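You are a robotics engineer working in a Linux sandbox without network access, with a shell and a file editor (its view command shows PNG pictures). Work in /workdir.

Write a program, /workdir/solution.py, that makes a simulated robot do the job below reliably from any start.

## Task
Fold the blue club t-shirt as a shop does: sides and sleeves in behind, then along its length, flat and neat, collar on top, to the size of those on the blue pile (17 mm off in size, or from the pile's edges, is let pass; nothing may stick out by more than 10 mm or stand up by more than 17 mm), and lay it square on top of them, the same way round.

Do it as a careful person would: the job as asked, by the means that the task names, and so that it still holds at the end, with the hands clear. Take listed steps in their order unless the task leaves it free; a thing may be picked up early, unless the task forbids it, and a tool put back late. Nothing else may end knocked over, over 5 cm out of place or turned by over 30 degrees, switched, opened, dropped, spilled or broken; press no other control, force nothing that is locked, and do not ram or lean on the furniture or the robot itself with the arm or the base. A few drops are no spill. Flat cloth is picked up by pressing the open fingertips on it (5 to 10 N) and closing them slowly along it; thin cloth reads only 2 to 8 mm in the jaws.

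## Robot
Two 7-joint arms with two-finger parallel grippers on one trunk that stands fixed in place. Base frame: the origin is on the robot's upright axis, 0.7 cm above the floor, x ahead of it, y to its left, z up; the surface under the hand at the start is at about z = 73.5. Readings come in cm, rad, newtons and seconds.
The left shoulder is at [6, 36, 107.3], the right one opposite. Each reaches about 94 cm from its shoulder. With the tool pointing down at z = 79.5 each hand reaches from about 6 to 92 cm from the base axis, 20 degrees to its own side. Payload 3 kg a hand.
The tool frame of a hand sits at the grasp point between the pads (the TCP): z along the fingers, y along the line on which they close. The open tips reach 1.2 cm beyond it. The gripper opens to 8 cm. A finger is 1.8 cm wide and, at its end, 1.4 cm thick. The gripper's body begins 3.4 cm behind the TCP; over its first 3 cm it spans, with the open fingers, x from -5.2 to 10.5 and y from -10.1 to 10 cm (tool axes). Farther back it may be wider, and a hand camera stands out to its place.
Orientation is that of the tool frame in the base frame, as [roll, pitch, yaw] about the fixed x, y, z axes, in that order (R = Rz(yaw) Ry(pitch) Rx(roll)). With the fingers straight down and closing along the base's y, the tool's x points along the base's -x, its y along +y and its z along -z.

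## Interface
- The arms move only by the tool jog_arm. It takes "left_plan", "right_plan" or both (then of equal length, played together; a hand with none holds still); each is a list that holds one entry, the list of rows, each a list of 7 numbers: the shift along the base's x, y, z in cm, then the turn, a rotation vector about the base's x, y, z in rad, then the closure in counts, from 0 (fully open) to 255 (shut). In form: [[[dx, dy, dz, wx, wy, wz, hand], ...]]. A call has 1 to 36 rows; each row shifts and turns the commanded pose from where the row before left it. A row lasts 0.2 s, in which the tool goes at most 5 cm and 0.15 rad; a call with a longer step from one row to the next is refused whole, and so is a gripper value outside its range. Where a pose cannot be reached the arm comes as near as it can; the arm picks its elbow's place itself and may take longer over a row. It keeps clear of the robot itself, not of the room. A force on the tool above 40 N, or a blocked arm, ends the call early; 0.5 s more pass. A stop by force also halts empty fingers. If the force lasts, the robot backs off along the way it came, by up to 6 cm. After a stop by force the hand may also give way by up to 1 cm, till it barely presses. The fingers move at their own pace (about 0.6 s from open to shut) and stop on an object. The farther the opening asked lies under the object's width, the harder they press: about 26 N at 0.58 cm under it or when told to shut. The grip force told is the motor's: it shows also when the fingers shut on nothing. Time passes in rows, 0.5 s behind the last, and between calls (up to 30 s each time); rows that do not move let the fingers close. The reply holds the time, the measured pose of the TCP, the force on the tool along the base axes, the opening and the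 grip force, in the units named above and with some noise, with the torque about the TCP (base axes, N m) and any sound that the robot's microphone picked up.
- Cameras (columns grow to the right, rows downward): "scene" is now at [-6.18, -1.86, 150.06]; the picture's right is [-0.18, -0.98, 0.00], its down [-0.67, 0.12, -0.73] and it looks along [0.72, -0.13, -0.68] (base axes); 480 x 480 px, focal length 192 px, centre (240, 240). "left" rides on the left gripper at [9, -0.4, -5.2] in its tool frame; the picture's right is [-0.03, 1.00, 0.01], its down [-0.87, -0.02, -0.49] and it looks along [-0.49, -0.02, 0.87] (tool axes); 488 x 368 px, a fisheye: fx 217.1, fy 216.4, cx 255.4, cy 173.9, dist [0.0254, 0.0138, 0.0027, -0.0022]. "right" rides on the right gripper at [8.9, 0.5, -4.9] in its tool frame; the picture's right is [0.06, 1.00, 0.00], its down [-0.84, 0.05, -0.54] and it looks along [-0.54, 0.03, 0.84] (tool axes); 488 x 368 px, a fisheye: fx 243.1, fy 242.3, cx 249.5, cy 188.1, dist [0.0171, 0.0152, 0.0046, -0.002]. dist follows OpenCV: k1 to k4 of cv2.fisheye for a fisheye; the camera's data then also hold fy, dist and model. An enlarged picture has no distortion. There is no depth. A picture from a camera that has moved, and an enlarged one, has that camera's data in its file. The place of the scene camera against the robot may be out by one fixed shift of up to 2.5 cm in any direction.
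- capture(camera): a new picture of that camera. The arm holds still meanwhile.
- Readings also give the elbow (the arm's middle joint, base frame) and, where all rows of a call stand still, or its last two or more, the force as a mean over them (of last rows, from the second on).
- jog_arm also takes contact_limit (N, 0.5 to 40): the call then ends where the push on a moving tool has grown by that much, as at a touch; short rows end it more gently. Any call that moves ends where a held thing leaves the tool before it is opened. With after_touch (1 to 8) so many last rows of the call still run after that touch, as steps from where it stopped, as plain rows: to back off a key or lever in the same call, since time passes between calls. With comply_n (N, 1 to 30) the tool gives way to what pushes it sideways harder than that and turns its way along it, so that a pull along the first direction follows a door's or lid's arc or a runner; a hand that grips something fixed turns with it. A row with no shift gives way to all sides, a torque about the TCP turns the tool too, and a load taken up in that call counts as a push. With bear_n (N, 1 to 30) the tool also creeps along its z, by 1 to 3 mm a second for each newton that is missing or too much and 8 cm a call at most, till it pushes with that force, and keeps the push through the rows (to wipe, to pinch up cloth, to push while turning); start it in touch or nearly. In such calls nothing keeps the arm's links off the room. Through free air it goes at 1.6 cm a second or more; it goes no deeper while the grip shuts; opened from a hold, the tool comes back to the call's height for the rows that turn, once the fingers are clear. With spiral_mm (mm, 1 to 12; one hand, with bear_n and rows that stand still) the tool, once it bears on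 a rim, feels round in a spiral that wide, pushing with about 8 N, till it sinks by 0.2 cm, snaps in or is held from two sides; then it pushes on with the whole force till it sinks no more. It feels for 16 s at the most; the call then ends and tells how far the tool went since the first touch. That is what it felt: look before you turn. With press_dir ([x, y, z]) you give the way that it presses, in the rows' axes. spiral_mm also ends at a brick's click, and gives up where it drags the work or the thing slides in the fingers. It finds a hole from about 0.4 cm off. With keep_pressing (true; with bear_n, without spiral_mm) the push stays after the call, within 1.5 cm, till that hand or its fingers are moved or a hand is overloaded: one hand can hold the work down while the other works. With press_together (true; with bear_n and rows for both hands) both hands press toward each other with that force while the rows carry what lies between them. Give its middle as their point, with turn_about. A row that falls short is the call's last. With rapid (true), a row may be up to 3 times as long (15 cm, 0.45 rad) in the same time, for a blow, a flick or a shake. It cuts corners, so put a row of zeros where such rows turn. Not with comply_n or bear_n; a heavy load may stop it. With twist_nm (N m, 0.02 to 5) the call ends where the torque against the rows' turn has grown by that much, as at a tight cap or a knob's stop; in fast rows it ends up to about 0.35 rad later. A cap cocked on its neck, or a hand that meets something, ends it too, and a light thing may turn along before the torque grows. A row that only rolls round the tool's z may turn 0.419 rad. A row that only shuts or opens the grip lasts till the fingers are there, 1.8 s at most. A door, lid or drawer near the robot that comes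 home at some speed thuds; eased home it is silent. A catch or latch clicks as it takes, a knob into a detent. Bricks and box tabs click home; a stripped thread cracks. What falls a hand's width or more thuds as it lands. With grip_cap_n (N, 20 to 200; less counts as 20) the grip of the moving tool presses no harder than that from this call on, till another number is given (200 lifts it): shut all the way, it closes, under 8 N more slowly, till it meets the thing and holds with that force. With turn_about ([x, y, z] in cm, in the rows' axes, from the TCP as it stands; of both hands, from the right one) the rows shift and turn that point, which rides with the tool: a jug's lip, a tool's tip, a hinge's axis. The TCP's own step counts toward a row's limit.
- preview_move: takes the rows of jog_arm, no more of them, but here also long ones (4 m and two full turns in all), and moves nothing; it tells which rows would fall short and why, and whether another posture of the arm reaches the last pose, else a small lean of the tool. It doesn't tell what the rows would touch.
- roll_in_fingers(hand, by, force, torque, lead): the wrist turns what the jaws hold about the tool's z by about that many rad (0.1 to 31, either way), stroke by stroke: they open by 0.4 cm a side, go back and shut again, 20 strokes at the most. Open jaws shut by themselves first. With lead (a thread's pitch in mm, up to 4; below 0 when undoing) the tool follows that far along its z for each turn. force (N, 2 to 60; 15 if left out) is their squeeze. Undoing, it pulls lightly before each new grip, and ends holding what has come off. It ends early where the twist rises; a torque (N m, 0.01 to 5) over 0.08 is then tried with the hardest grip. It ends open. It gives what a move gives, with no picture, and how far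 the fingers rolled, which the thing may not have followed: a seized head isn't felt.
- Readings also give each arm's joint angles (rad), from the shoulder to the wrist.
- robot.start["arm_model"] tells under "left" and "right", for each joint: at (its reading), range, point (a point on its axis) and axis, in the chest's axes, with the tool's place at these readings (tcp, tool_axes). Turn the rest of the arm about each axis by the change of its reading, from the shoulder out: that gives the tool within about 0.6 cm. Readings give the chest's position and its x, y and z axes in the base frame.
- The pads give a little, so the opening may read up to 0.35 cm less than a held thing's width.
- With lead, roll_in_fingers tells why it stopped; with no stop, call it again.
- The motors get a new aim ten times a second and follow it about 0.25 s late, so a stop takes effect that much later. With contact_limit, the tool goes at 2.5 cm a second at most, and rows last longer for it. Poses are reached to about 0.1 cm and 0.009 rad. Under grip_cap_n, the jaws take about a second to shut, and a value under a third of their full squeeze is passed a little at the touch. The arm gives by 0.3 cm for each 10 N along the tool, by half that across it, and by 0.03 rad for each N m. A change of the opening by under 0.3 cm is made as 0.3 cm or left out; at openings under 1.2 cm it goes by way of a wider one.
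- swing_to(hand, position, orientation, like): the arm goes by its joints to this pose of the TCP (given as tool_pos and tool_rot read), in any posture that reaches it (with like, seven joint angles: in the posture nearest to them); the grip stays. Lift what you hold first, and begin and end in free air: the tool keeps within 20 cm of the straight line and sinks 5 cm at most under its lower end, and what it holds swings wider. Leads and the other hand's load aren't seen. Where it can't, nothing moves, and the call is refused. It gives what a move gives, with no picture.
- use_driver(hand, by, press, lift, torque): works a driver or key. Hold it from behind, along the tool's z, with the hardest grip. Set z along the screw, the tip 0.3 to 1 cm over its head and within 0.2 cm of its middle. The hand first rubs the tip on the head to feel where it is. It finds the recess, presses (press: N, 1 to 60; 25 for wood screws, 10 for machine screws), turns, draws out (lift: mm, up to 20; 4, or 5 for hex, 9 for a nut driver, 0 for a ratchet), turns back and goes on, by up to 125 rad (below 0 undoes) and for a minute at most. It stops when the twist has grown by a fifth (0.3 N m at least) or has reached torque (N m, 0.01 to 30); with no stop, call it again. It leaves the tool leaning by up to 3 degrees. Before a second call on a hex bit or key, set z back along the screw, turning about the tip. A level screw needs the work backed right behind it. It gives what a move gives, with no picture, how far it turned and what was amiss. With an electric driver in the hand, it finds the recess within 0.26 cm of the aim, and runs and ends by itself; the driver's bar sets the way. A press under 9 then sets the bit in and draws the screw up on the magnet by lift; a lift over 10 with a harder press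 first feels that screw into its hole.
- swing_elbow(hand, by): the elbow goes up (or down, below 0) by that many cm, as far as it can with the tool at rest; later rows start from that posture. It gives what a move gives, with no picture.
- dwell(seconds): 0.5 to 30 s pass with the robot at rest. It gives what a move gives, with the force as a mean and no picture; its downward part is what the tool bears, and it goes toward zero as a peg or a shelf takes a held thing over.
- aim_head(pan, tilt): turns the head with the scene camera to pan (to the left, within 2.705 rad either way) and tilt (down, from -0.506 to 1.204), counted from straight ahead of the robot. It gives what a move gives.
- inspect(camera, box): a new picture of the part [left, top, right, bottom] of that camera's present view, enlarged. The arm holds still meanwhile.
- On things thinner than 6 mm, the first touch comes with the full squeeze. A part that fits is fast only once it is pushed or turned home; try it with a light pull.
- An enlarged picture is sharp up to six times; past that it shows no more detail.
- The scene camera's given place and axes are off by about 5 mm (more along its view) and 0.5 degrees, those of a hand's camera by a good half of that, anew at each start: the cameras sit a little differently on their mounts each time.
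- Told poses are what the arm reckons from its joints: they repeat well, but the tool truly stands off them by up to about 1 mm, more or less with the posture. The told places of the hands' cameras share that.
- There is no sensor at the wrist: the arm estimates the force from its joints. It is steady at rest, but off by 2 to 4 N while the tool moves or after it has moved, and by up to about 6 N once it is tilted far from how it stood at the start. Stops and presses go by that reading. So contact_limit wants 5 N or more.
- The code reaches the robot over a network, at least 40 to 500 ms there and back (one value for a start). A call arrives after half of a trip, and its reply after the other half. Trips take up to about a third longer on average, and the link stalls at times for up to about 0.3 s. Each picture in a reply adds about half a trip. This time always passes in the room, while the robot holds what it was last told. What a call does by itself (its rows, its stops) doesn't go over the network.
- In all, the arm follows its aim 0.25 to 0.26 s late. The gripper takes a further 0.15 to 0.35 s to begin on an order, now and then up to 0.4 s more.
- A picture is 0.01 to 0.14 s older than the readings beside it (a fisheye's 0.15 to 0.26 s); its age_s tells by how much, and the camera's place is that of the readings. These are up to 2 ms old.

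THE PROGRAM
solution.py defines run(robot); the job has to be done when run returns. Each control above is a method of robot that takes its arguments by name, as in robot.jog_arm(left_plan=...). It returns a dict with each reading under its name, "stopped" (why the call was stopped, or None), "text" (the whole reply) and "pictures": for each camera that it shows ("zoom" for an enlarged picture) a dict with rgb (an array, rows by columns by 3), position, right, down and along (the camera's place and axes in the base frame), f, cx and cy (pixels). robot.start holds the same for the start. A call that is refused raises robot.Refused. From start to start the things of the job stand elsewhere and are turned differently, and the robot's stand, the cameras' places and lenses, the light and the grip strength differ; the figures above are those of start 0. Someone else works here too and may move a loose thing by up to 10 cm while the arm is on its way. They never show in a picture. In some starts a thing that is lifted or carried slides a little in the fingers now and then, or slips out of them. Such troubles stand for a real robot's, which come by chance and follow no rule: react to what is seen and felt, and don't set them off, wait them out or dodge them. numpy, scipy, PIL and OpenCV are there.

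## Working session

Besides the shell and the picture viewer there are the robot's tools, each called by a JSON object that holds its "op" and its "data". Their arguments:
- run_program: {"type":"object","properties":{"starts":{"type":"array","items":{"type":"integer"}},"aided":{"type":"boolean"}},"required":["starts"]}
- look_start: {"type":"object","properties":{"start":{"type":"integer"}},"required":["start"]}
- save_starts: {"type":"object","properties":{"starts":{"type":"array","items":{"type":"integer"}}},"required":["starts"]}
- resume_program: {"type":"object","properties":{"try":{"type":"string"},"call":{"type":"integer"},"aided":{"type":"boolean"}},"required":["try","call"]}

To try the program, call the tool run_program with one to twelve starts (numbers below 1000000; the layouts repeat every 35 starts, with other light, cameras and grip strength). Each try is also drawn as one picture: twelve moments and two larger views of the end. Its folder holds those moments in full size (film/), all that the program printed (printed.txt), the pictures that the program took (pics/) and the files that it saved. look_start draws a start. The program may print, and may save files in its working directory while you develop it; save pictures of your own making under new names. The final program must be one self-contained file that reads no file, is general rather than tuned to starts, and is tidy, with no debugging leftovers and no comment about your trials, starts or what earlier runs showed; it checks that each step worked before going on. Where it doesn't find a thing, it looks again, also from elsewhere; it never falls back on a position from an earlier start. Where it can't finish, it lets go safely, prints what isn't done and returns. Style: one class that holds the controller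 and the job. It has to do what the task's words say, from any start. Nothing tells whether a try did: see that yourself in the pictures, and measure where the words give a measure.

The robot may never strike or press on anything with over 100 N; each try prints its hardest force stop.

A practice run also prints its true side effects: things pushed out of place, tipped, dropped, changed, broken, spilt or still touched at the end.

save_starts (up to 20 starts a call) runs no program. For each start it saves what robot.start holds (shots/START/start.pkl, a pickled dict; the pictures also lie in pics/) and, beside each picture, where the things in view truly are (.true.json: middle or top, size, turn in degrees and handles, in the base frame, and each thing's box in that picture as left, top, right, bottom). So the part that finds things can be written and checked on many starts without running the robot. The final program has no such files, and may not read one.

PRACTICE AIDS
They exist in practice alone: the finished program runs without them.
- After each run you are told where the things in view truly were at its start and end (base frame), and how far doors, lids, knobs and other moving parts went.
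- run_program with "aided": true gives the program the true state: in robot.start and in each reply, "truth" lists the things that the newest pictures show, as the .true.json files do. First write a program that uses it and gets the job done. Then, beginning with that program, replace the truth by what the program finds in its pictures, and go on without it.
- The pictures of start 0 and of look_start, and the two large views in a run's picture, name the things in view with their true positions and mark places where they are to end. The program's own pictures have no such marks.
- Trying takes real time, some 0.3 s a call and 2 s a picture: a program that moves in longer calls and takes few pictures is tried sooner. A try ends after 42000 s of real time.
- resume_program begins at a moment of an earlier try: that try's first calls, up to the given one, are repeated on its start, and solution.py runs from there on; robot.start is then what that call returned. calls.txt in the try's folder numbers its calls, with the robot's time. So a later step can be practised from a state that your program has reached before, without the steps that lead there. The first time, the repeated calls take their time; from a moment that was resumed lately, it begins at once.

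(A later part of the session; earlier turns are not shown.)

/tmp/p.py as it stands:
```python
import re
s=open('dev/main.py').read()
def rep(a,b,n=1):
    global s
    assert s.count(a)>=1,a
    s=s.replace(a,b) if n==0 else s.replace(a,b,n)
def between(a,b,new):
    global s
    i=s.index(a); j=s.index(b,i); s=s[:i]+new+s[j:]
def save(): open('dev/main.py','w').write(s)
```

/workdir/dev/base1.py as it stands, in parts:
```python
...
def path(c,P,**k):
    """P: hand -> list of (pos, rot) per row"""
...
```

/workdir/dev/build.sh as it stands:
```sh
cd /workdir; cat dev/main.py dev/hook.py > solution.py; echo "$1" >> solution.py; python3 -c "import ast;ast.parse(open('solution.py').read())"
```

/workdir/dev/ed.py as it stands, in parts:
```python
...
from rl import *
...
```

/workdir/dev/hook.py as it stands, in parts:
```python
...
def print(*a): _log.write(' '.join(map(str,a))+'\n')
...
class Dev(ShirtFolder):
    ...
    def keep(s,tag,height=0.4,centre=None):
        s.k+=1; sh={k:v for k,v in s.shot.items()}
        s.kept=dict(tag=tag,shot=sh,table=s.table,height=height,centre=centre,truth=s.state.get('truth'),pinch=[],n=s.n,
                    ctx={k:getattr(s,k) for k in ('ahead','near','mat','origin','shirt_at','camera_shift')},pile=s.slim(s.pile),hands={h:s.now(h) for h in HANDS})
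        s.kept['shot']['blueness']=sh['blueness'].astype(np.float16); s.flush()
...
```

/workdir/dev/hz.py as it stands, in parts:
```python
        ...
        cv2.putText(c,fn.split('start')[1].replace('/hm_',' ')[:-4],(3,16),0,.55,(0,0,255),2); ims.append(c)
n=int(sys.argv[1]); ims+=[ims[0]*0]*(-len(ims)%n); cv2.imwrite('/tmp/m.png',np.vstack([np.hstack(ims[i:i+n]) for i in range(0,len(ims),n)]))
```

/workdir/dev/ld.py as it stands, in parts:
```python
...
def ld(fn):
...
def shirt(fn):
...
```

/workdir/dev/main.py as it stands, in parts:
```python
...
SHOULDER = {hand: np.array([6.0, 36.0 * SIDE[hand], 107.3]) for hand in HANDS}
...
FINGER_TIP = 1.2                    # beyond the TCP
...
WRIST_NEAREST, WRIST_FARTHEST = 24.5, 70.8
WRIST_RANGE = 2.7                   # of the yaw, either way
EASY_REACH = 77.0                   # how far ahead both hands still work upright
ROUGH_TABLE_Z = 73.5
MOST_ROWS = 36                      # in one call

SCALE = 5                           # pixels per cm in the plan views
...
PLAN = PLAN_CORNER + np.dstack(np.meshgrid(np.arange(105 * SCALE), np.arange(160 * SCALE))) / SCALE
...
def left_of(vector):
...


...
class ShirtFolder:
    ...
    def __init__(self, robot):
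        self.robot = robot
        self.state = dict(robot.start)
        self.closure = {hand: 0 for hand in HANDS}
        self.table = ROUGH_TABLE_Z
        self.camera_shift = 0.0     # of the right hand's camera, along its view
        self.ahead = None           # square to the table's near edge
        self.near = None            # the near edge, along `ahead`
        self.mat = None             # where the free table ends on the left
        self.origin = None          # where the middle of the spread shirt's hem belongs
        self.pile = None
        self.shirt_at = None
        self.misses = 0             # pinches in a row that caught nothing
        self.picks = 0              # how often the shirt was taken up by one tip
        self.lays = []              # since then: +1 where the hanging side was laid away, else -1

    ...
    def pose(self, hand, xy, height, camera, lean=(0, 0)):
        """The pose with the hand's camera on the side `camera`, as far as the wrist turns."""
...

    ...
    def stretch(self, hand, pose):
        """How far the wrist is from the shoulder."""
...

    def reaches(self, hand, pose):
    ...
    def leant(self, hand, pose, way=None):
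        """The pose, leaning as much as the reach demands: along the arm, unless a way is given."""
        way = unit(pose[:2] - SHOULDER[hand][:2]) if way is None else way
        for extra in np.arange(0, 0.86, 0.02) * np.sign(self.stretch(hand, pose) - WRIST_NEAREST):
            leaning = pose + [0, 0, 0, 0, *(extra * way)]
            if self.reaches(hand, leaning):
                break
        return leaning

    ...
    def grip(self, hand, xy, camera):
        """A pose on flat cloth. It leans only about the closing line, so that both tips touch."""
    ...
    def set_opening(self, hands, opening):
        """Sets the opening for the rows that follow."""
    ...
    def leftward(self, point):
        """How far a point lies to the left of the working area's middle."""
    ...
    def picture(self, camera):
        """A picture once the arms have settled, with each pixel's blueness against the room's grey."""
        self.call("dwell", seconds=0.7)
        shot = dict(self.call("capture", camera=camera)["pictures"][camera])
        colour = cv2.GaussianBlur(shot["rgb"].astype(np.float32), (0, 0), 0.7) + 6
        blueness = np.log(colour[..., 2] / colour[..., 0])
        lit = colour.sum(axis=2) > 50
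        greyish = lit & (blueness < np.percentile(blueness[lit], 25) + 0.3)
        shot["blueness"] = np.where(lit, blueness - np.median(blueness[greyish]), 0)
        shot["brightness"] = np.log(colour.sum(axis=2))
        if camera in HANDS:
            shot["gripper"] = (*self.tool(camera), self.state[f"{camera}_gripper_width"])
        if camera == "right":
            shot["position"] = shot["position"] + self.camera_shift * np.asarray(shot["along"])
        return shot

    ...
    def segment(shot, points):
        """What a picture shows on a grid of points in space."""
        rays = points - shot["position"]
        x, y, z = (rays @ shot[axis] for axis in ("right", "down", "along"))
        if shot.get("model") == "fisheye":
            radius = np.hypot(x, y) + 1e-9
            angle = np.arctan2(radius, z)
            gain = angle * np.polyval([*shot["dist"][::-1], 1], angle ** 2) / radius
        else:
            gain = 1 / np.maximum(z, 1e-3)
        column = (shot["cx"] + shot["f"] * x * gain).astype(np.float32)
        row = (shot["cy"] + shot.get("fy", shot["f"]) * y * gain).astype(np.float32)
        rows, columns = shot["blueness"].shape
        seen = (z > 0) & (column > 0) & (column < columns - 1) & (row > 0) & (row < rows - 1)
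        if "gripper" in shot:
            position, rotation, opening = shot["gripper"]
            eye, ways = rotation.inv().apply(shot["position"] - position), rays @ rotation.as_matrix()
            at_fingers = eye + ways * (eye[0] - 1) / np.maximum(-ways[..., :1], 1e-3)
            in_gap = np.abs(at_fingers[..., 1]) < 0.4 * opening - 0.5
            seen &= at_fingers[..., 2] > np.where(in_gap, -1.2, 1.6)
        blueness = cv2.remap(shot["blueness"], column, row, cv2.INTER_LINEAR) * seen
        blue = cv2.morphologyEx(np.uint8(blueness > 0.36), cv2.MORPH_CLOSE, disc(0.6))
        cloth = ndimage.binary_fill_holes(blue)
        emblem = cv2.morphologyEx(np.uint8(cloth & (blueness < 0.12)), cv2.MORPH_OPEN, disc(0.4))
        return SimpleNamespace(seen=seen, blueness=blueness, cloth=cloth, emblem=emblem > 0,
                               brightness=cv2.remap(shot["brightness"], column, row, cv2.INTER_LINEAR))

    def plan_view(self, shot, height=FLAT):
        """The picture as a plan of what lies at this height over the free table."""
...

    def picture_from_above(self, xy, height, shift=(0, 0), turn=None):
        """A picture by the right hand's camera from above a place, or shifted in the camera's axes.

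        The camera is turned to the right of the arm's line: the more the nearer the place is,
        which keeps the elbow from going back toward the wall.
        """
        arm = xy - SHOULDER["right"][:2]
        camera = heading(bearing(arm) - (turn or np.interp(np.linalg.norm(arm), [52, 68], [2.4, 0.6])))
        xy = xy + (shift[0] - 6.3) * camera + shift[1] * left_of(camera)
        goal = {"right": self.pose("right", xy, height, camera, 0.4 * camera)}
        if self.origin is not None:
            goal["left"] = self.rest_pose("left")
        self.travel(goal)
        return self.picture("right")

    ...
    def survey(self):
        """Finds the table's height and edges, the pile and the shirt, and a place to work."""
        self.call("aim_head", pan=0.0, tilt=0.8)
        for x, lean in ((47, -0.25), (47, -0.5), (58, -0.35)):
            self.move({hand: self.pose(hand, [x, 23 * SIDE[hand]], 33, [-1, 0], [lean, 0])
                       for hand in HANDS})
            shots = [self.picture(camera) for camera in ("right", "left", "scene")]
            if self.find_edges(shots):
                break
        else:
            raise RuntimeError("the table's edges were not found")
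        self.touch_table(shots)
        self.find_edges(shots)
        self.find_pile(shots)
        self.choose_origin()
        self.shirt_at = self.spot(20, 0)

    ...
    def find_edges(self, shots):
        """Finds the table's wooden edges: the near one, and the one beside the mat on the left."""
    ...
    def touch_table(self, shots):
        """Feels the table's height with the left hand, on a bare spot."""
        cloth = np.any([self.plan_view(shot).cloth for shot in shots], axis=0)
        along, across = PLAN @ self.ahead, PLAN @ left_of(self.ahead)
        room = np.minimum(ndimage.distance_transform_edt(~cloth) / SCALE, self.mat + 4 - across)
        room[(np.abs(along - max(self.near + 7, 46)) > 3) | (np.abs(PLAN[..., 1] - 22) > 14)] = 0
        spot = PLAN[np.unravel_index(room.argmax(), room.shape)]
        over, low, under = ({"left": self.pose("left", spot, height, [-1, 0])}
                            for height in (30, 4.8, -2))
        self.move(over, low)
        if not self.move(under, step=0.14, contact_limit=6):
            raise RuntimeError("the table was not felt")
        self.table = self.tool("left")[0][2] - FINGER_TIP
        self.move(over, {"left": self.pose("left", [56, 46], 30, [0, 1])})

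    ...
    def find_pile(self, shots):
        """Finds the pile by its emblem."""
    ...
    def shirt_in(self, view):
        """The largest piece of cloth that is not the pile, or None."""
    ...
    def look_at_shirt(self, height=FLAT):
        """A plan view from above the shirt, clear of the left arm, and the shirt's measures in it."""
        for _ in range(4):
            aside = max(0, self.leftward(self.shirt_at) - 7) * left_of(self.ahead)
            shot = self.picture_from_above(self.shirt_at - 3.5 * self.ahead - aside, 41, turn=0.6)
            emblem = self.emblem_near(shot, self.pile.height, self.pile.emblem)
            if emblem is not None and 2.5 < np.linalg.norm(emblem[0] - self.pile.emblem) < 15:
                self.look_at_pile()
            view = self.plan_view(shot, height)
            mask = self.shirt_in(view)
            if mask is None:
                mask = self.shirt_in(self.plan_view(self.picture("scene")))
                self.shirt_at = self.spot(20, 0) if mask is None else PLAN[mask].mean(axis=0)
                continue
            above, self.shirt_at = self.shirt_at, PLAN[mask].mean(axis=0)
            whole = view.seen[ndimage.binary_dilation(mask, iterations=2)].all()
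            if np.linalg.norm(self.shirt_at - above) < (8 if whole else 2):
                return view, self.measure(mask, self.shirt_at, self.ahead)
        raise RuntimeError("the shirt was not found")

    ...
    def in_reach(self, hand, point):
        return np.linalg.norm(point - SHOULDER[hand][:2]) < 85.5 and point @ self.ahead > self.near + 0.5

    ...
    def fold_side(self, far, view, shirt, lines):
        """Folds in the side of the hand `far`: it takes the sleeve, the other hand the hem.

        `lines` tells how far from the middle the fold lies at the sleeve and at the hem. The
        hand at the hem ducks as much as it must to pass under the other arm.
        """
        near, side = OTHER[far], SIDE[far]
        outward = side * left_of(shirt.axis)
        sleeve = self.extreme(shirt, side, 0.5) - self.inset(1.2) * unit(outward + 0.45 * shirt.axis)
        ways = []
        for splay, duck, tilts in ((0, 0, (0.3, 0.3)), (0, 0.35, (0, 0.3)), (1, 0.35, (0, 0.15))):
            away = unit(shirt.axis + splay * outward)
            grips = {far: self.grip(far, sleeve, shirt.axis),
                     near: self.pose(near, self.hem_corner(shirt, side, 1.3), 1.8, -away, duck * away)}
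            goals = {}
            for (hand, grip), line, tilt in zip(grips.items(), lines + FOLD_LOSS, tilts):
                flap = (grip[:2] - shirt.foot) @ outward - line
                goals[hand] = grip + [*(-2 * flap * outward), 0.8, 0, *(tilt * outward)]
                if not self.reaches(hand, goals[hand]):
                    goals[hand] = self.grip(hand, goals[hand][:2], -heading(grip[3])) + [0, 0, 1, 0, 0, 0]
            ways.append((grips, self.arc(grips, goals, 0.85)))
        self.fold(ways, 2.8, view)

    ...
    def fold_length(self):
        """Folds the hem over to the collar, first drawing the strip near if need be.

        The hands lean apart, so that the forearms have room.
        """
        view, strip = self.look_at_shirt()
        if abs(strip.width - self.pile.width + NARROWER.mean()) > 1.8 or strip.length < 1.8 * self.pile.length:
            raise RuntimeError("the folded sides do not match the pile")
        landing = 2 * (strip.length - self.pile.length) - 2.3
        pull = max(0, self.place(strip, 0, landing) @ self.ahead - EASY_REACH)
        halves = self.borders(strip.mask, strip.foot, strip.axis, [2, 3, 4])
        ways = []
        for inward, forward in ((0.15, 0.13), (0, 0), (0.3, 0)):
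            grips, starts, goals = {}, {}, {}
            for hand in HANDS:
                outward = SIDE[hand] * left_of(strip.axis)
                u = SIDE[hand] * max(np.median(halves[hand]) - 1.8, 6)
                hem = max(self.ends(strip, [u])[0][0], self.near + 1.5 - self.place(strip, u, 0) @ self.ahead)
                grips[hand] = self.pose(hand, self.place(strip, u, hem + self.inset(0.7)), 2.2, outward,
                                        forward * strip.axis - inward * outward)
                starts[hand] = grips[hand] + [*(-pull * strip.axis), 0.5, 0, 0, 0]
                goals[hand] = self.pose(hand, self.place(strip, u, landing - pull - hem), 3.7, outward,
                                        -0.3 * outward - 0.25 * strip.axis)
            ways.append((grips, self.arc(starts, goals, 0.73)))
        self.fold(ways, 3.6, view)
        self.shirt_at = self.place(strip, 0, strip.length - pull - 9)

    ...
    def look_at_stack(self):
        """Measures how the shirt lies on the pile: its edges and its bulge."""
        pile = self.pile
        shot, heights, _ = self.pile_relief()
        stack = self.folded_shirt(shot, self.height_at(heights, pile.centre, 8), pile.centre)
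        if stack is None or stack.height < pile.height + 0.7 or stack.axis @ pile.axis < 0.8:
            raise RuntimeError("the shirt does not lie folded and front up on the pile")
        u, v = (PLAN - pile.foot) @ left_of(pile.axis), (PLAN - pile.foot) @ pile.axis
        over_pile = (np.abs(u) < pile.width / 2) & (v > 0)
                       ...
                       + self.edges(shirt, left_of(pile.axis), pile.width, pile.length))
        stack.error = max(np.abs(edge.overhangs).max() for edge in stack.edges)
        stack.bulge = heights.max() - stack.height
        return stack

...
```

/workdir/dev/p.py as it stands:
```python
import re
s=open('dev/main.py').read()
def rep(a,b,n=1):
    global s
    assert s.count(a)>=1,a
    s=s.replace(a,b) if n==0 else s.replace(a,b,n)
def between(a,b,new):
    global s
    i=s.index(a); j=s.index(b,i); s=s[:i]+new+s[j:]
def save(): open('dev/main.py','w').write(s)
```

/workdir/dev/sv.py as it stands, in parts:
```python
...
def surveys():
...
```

```bash
cd /workdir && cp dev/main.py dev/main_054.py && python3 - <<'E'
exec(open('dev/p.py').read())
rep('''EASY_REACH = 77.0                   # how far ahead both hands still work upright
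''','''EASY_REACH = 77.0                   # how far ahead both hands still work upright
FULL_REACH = 85.5                   # how far from its shoulder a leaning hand works on the table
MOST_LEAN = 0.8                     # at which the forearm still clears the table
''')
rep('''        self.ahead = None           # square''','''        self.view_lean = None       # of the right hand, when its camera looks down
        self.ahead = None           # square''')
rep('''        for extra in np.arange(0, 0.86, 0.02) * np.sign(self.stretch(hand, pose) - WRIST_NEAREST):
            leaning = pose + [0, 0, 0, 0, *(extra * way)]
            if self.reaches(hand, leaning):
''','''        for extra in np.arange(0, 0.86, 0.02) * np.sign(self.stretch(hand, pose) - WRIST_NEAREST):
            leaning = pose + [0, 0, 0, 0, *(extra * way)]
            if self.reaches(hand, leaning) or (pose[2] < 20 and np.linalg.norm(leaning[4:]) > MOST_LEAN):
''')
rep('''SHOULDER[hand][:2]) < 85.5 and''','''SHOULDER[hand][:2]) < FULL_REACH and''')
rep('''                if not self.reaches(hand, goals[hand]):
                    goals[hand] = self.grip(''','''                while hand == far and not self.in_reach(hand, goals[hand][:2]):
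                    goals[hand][:2] -= 0.2 * shirt.axis
                if not self.reaches(hand, goals[hand]):
                    goals[hand] = self.grip(''')
rep('''            in_gap = np.abs(at_fingers[..., 1]) < 0.4 * opening - 0.5
            seen &= at_fingers[..., 2] > np.where(in_gap, -1.2, 1.6)''','''            in_gap = np.abs(at_fingers[..., 1]) < opening / 2 - 0.7
            seen &= at_fingers[..., 2] > np.where(in_gap, -FINGER_TIP, FINGER_TIP)''')
rep('''        xy = xy + (shift[0] - 6.3) * camera + shift[1] * left_of(camera)
        goal = {"right": self.pose("right", xy, height, camera, 0.4 * camera)}
''','''        xy = xy + (shift[0] - 6.3) * camera + shift[1] * left_of(camera)
        goal = {"right": self.pose("right", xy, height, camera, self.view_lean * camera)}
        self.set_opening(["right"], 8)
''')
rep('''    def picture_from_above(''','''    def choose_view_lean(self, shot):
        """Leans the right hand so that its camera sees well beyond the place under it."""
        tilt = np.arccos(shot["along"] @ shot["gripper"][1].apply([0, 0, 1]))
        self.view_lean = max(0.4, 0.53 + tilt - shot["cy"] / shot["fy"])

    def picture_from_above(''')
rep('''        self.find_edges(shots)
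        self.find_pile(shots)''','''        self.find_edges(shots)
        self.choose_view_lean(shots[0])
        self.find_pile(shots)''')
rep('''        for _ in range(4):
            aside = max(0, self.leftward(self.shirt_at) - 7) * left_of(self.ahead)
            shot = self.picture_from_above(self.shirt_at - 3.5 * self.ahead - aside, 41, turn=0.6)''','''        for distance in (41, 41, 45, 48):
            aside = max(0, self.leftward(self.shirt_at) - 7) * left_of(self.ahead)
            shot = self.picture_from_above(self.shirt_at - 3.5 * self.ahead - aside, distance, turn=0.6)''')
rep('''            if np.linalg.norm(self.shirt_at - above) < (8 if whole else 2):''','''            if (whole and np.linalg.norm(self.shirt_at - above) < 8) or distance == 48:''')
rep('''        room[(np.abs(along - max(self.near + 7, 46)) > 3) | (np.abs(PLAN[..., 1] - 22) > 14)] = 0
''','''        arm = np.linalg.norm(PLAN - SHOULDER["left"][:2], axis=2)
        room[(along < self.near + 4) | (arm < 39) | (arm > 52) | (np.abs(PLAN[..., 1] - 23) > 15)] = 0
''')
save()
E
cat dev/sv.py
```

```text
import sys,json,os; sys.path.insert(0,'/workdir/dev')
from ld import *
def load(fn):
    c=json.load(open(fn[:-4]+'.json')); c={k:np.array(v) if isinstance(v,list) else v for k,v in c.items()}; c['rgb']=cv2.imread(fn)[...,::-1].copy(); return c
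def prep(f,s):
    f.call=lambda *a,**k:{'pictures':{'x':s}}; return f.picture('x')
class R: start={}
def surveys():
    seen={}
    for r in sorted(glob.glob('/workdir/runs/*')):
        if os.path.exists(r+'/pics/003_right.png') and os.path.exists(r+'/pics/005_scene.png') and os.path.exists(r+'/pics/004_left.png'): seen[int(r.split('start')[1])]=r
    for k,r in sorted(seen.items()):
        f=ShirtFolder(R); yield k,f,[prep(f,load(r+'/pics/'+n+'.png')) for n in('003_right','004_left','005_scene')]
```

```bash
cd /workdir && cat > /tmp/tt.py <<'E'
import sys; sys.path.insert(0,'dev')
from sv import *
done={}
for k,f,shots in surveys():
    if k%35 in done: continue
    if not f.find_edges(shots): print(k,'no edges'); continue
    cloth = np.any([f.plan_view(shot).cloth for shot in shots], axis=0)
    along, across = PLAN @ f.ahead, PLAN @ left_of(f.ahead)
    D=ndimage.distance_transform_edt(~cloth) / SCALE
    room = np.minimum(D, f.mat + 4 - across); o=room.copy()
    o[(np.abs(along - max(f.near + 7, 46)) > 3) | (np.abs(PLAN[..., 1] - 22) > 14)] = 0
    arm = np.linalg.norm(PLAN - SHOULDER["left"][:2], axis=2)
    room[(along < f.near + 4) | (arm < 39) | (arm > 52) | (np.abs(PLAN[..., 1] - 23) > 15)] = 0
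    done[k%35]='%.0f>%.0f%s'%(o.max(),room.max(),PLAN[np.unravel_index(room.argmax(), room.shape)].round())
print(*['%d:%s |'%k for k in sorted(done.items())])
E
python3 /tmp/tt.py
```

```text
0:20>20[46. 22.] | 1:20>23[43. 20.] | 2:20>20[49. 11.] | 3:15>17[57. 29.] | 4:14>13[45. 31.] | 5:18>18[54. 27.] | 6:17>18[44. 28.] | 7:19>21[45. 19.] | 8:16>16[49. 23.] | 10:16>17[39. 12.] | 11:16>19[34.  8.] | 12:17>16[44. 26.] | 15:19>18[44. 27.] | 17:9>11[36.  8.] | 18:17>18[42. 20.] | 19:12>12[43. 24.] | 20:16>16[57. 26.] | 22:4>9[34.  8.] | 23:12>13[44. 28.] | 25:17>17[50. 25.] | 26:19>20[41. 11.] | 27:13>11[45. 38.] | 30:21>21[52. 17.] | 31:17>17[53. 18.] | 32:8>15[58. 38.] | 33:15>13[33.  8.] | 34:19>19[45. 21.] |
```

```bash
cd /workdir && for r in runs/054_*; do echo -n "${r#*start} "; grep "look" $r/log.txt | tail -1 | grep -o "L[0-9.]* W[0-9.]*" | tr '\n' ' '; grep " stack" $r/log.txt | (head -1) | cut -c15-55 | tr '\n' '|'; grep " stack" $r/log.txt | tail -1 | cut -c14-; done; P=""; for r in runs/054_start1{30,31,32,33,34,35,36,37,39,40,42}; do P="$P $(ls $r/v*_shirt.pkl | tail -1)"; done; cat > /tmp/pc.py <<'E'
import sys; sys.path.insert(0,'dev')
from ld import *
ims=[]
for fn in sys.argv[1:]:
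    f,d,v,p=shirt(fn); s=d['shot']
    U,V=np.meshgrid(np.arange(13,-13,-.1),np.arange(15,-15,-.1)); G=p.centre+U[...,None]*left_of(p.axis)+V[...,None]*p.axis
    s2=dict(s); s2['brightness']=s['rgb'].astype(np.float32).sum(2); b=f.segment(s2,np.dstack([G,np.full(U.shape,f.table+1.5)])).brightness
    m=np.median(b[100:200,80:180]); im=cv2.cvtColor(np.uint8(np.clip((b/m-0.45)*220,0,255)),cv2.COLOR_GRAY2BGR); cv2.putText(im,fn.split('start')[1][:3],(3,15),0,.5,(0,0,255),1); ims.append(im)
while len(ims)%6: ims.append(ims[0]*0)
cv2.imwrite('/tmp/m.png',np.vstack([np.hstack(ims[i:i+6]) for i in range(0,len(ims),6)]))
E
python3 /tmp/pc.py $P; cp /tmp/pc.py dev/pc.py
```

```text
130 L21.4 W18.0 L-0.2-0.5 R+0.2+0.5 F+0.1-0.4 C+0.3+0.5 p| L-0.2-0.5 R+0.2+0.5 F+0.1-0.4 C+0.3+0.5 p0.5 bulge 0.7
131 L20.8 W18.2 L-0.3-1.1 R+0.7+0.9 F+1.3+0.7 C-0.9-0.8 p| L-0.0-0.7 R+0.5+0.2 F+1.1+0.6 C-0.0-0.0 p0.5 bulge 0.7
132 L20.9 W17.6 L-0.9-0.3 R+0.7-0.9 F-1.6-2.2 C+1.9+1.4 p| L+0.2+0.0 R-0.6-0.7 F+0.4+0.6 C-0.4+0.3 p0.4 bulge 0.7
133 L21.4 W19.4 L+0.4-0.1 R+0.9+1.7 F+0.1-0.8 C+1.5+1.6 p| L+0.1+0.3 R+0.9+1.3 F+0.7-0.1 C+1.4+1.1 p0.6 bulge 1.1
134 L21.3 W18.5 L-0.4-0.9 R+0.3+0.8 F-0.6-1.0 C+1.3+1.6 p| L-0.7-0.6 R+0.3+0.7 F+0.8+0.9 C+0.2+0.1 p0.6 bulge 0.5
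135 L20.7 W18.8 L+0.0-0.1 R+0.4+1.2 F-0.4-0.9 C+1.0+0.6 p| L+0.0-0.1 R+0.4+1.2 F-0.4-0.9 C+1.0+0.6 p0.7 bulge 0.6
136 L21.2 W17.1 L-1.2-1.5 R-0.3+1.0 F+0.7+1.2 C+0.3+0.5 p| L-0.8-0.4 R-0.7+0.1 F+0.6+1.2 C+0.5+0.5 p0.5 bulge 0.7
137 L20.9 W16.5 L-1.6-1.4 R+0.2-0.2 F+0.3+0.5 C+0.5+0.0 p| L-0.5+0.0 R-0.4-0.3 F+0.4+0.9 C+0.4+0.3 p0.3 bulge 0.8
138 L38.7 W31.0 139 L21.3 W17.2 L-1.3-1.3 R+1.2+1.7 F+0.7+0.5 C-0.2-0.1 p| L-0.8+0.0 R+0.7+1.0 F+0.6+0.6 C+0.1+0.6 p0.8 bulge 0.8
140 L20.9 W18.4 L-0.5-1.1 R+1.0+1.3 F+1.4+1.2 C-0.7-0.9 p| L+0.4-0.4 R+0.5+0.3 F+1.4+1.0 C+0.3-0.1 p0.5 bulge 0.7
142 L20.5 W17.2 L-2.0-1.5 R+0.8+0.4 F-0.7-1.5 C+0.8+0.3 p| L-1.1-0.8 R+0.4-0.1 F-0.5-0.4 C+0.5+0.5 p0.8 bulge 0.7
```

View /tmp/m.png

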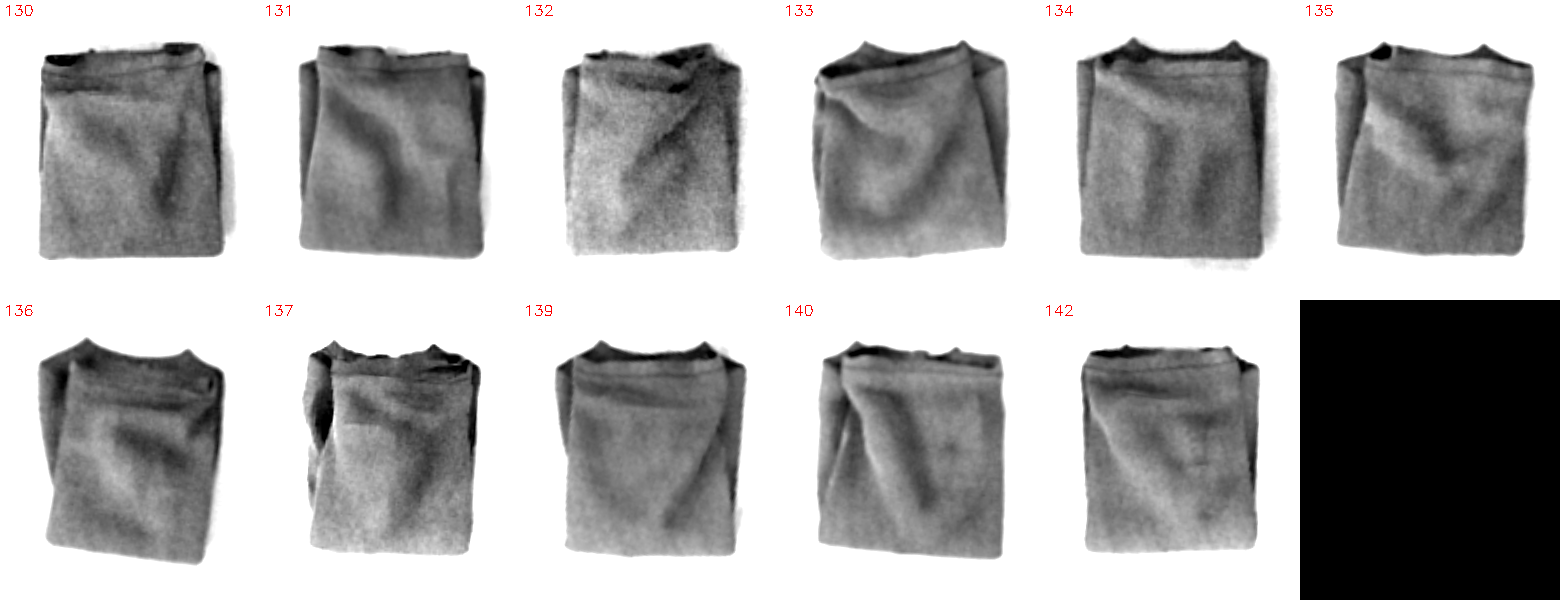

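```bash
cd /workdir && grep -n "middle = np.median(left - right)" dev/main_04*.py dev/main_05*.py | cut -c1-120; python3 dev/ed.py runs/050_start12{0,1,2,5,6,7,8,9}/hm_03*.pkl 2>&1 | cut -c1-140; ls runs/049_start101/hm*; python3 dev/ed.py runs/049_start*/hm_03*.pkl 2>&1 | cut -c1-140; grep -h -A3 "^carry" runs/054_*/log.txt | grep -c pile; grep -h " rel " runs/054_*/log.txt | grep -E "\[ *-?0\.[0-9] +5\." | tr '\n' ' '
```

```text
dev/main_048.py:1101:        middle = np.median(left - right) / 2 - 0.3
dev/main_049.py:1111:        middle = np.median(left - right) / 2 - 0.3
dev/main_050.py:1111:        middle = np.median(left - right) / 2 - 0.3
dev/main_052.py:1111:        middle = np.median(left - right) / 2 - 0.3
dev/main_053.py:1144:        middle = np.median(left - right) / 2 - 0.3
dev/main_054.py:1161:        middle = np.median(left - right) / 2 - 0.3
120/hm_03_.pkl L-0.9-1.1 R+1.0+0.1 F+0.1+0.4 C-0.2+0.0 p1.0 bulge 0.9 h 3.3+2.3
121/hm_03_.pkl L+0.6+1.0 R-0.1-0.5 F-0.2+0.3 C+0.2+0.1 p0.8 bulge 0.8 h 3.3+2.1
122/hm_03_.pkl L-1.0-0.8 R+0.3-0.1 F-1.6-2.1 C+1.3+0.6 p1.8 bulge 1.0 h 3.4+2.4
125/hm_03_.pkl L-0.4-1.2 R+0.5+1.3 F+1.1+0.3 C+0.3+0.3 p1.2 bulge 0.4 h 3.2+2.3
126/hm_03_.pkl L-0.1-0.0 R-0.4-0.3 F-0.0-0.0 C-0.0+0.5 p0.3 bulge 1.2 h 3.3+2.2
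127/hm_03_.pkl L-1.5-0.9 R+0.6+1.4 F+0.0-0.3 C+0.9+0.6 p1.2 bulge 0.6 h 3.2+2.4
128/hm_03_.pkl L-0.4-1.4 R+0.4-0.3 F+1.0+0.2 C-0.4-0.8 p1.1 bulge 0.7 h 3.2+2.2
129/hm_03_.pkl L-0.6-0.8 R+0.6+0.9 F-1.7-1.6 C+0.9+0.8 p1.4 bulge 0.9 h 3.3+2.1
runs/049_start101/hm_01_.pkl
runs/049_start101/hm_02_.pkl
runs/049_start101/hm_03_.pkl
runs/049_start101/hm_04_.pkl
runs/049_start101/hm_05_.pkl
runs/049_start101/hm_06_.pkl
101/hm_03_.pkl L-1.0-0.6 R+0.1+1.3 F-0.3-3.4 C-0.2+0.3 p3.1 bulge 0.6 h 3.4+2.4
103/hm_03_.pkl L-0.5-0.5 R-0.0+0.4 F-0.5-0.5 C+1.1+1.2 p0.9 bulge 0.9 h 3.2+2.3
104/hm_03_.pkl L+0.0-0.8 R-0.4-0.1 F+1.0+0.0 C-0.4+0.5 p0.7 bulge 1.3 h 3.2+2.5
106/hm_03_.pkl L-0.8-1.1 R-0.3-0.7 F+1.6+1.8 C-0.4-0.6 p1.2 bulge 0.6 h 3.1+2.4
111/hm_03_.pkl L-0.3-0.0 R+0.7-0.2 F+1.1+0.5 C+0.3+0.2 p0.5 bulge 0.9 h 3.3+2.4
115/hm_03_.pkl L-0.8-0.4 R+0.7+0.7 F-0.6-0.6 C+0.9+0.5 p0.8 bulge 0.5 h 3.3+2.4
82/hm_03_.pkl L-0.4-1.1 R-0.3-0.9 F+0.2-0.4 C+0.1+0.5 p0.8 bulge 1.0 h 3.3+2.4
89/hm_03_.pkl L+0.9-0.1 R-1.5-1.9 F-0.5-0.6 C+0.7+0.9 p1.6 bulge 0.8 h 3.4+2.1
90/hm_03_.pkl L-0.0-0.5 R-0.2-0.1 F-2.6-2.4 C-0.2-0.3 p2.3 bulge 0.8 h 3.4+2.4
93/hm_03_.pkl L-0.7-1.6 R+0.6-0.1 F+1.8+0.8 C-1.3-1.4 p1.6 bulge 0.7 h 3.3+2.3
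22
    rel [0.1 5.3] w 0.48     rel [-0.1  5.1] w 0.61     rel [-0.1  5.2] w 0.92 
```

```bash
cd /workdir && python3 - <<'E'
exec(open('dev/p.py').read())
rep("np.median(left - right) / 2 - 0.3","np.median(left - right) / 2")
rep("2 * (strip.length - self.pile.length) - 2.3","2 * (strip.length - self.pile.length) - 1.7")
rep('''        stack.error = max(np.abs(edge.overhangs).max() for edge in stack.edges)
''','''        overhangs = np.array([edge.overhangs for edge in stack.edges])
        oversize = (overhangs[::2] + overhangs[1::2]).mean(axis=1)
        stack.error = max(np.abs(overhangs).max(), np.abs(oversize).max())
''')
rep('''on the pile: its edges and its bulge."""''','''on the pile: its edges, its size and its bulge."""''')
save()
E
cat > /tmp/tr.py <<'E'
import sys; sys.path.insert(0,'dev')
from ld import *
from multiprocessing import Pool
def one(r):
    fn=sorted(glob.glob(r+'/v*_trail.pkl'))[0]; f,d=ld(fn); s=d['shot']; v=f.plan_view(s,.8); m=f.shirt_in(v)
    D=ndimage.distance_transform_edt(v.seen)/SCALE; far=m&(np.linalg.norm(PLAN-d['hands']['right'][:2],axis=2)>24)
    p,R,_=s['gripper']; tilt=np.degrees(np.arccos(s['along']@R.apply([0,0,1])))
    return '%s m%.1f t%.0f lim%.0f'%(r.split('start')[1],D[far].min(),tilt,np.degrees(s['cy']/s['fy'])-tilt)
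with Pool(8) as P: print(*P.map(one,sorted(sum((glob.glob('runs/%s_*'%n) for n in sys.argv[1:]),[]))),sep=' | ')
E
python3 /tmp/tr.py 049 050 054
```

```text
101 m10.8 t35 lim9 | 103 m8.3 t32 lim9 | 104 m8.6 t38 lim5 | 106 m6.2 t34 lim10 | 111 m8.7 t31 lim18 | 115 m7.9 t31 lim11 | 82 m10.2 t31 lim12 | 89 m8.7 t34 lim13 | 90 m9.4 t36 lim10 | 93 m10.2 t37 lim11 | 120 m11.0 t36 lim11 | 121 m5.0 t36 lim9 | 122 m9.5 t39 lim7 | 123 m10.9 t39 lim0 | 124 m11.2 t30 lim15 | 125 m9.1 t31 lim14 | 126 m9.9 t38 lim10 | 127 m7.5 t35 lim17 | 128 m10.2 t30 lim17 | 129 m8.0 t31 lim17 | 130 m7.3 t34 lim12 | 131 m8.7 t39 lim7 | 132 m11.7 t39 lim5 | 133 m9.9 t31 lim17 | 134 m9.4 t33 lim11 | 135 m7.4 t39 lim11 | 136 m9.3 t37 lim14 | 137 m10.1 t39 lim3 | 138 m8.1 t31 lim14 | 139 m10.8 t33 lim13 | 140 m8.4 t36 lim6 | 142 m8.3 t34 lim16
```

```bash
cd /workdir && sed -i "s/'shirt_at','camera_shift')/'shirt_at','camera_shift','view_lean')/" dev/hook.py && sh dev/build.sh "Dev.REAL=5600" && cp dev/main.py dev/main_055.py
```

```text
(no output)
```

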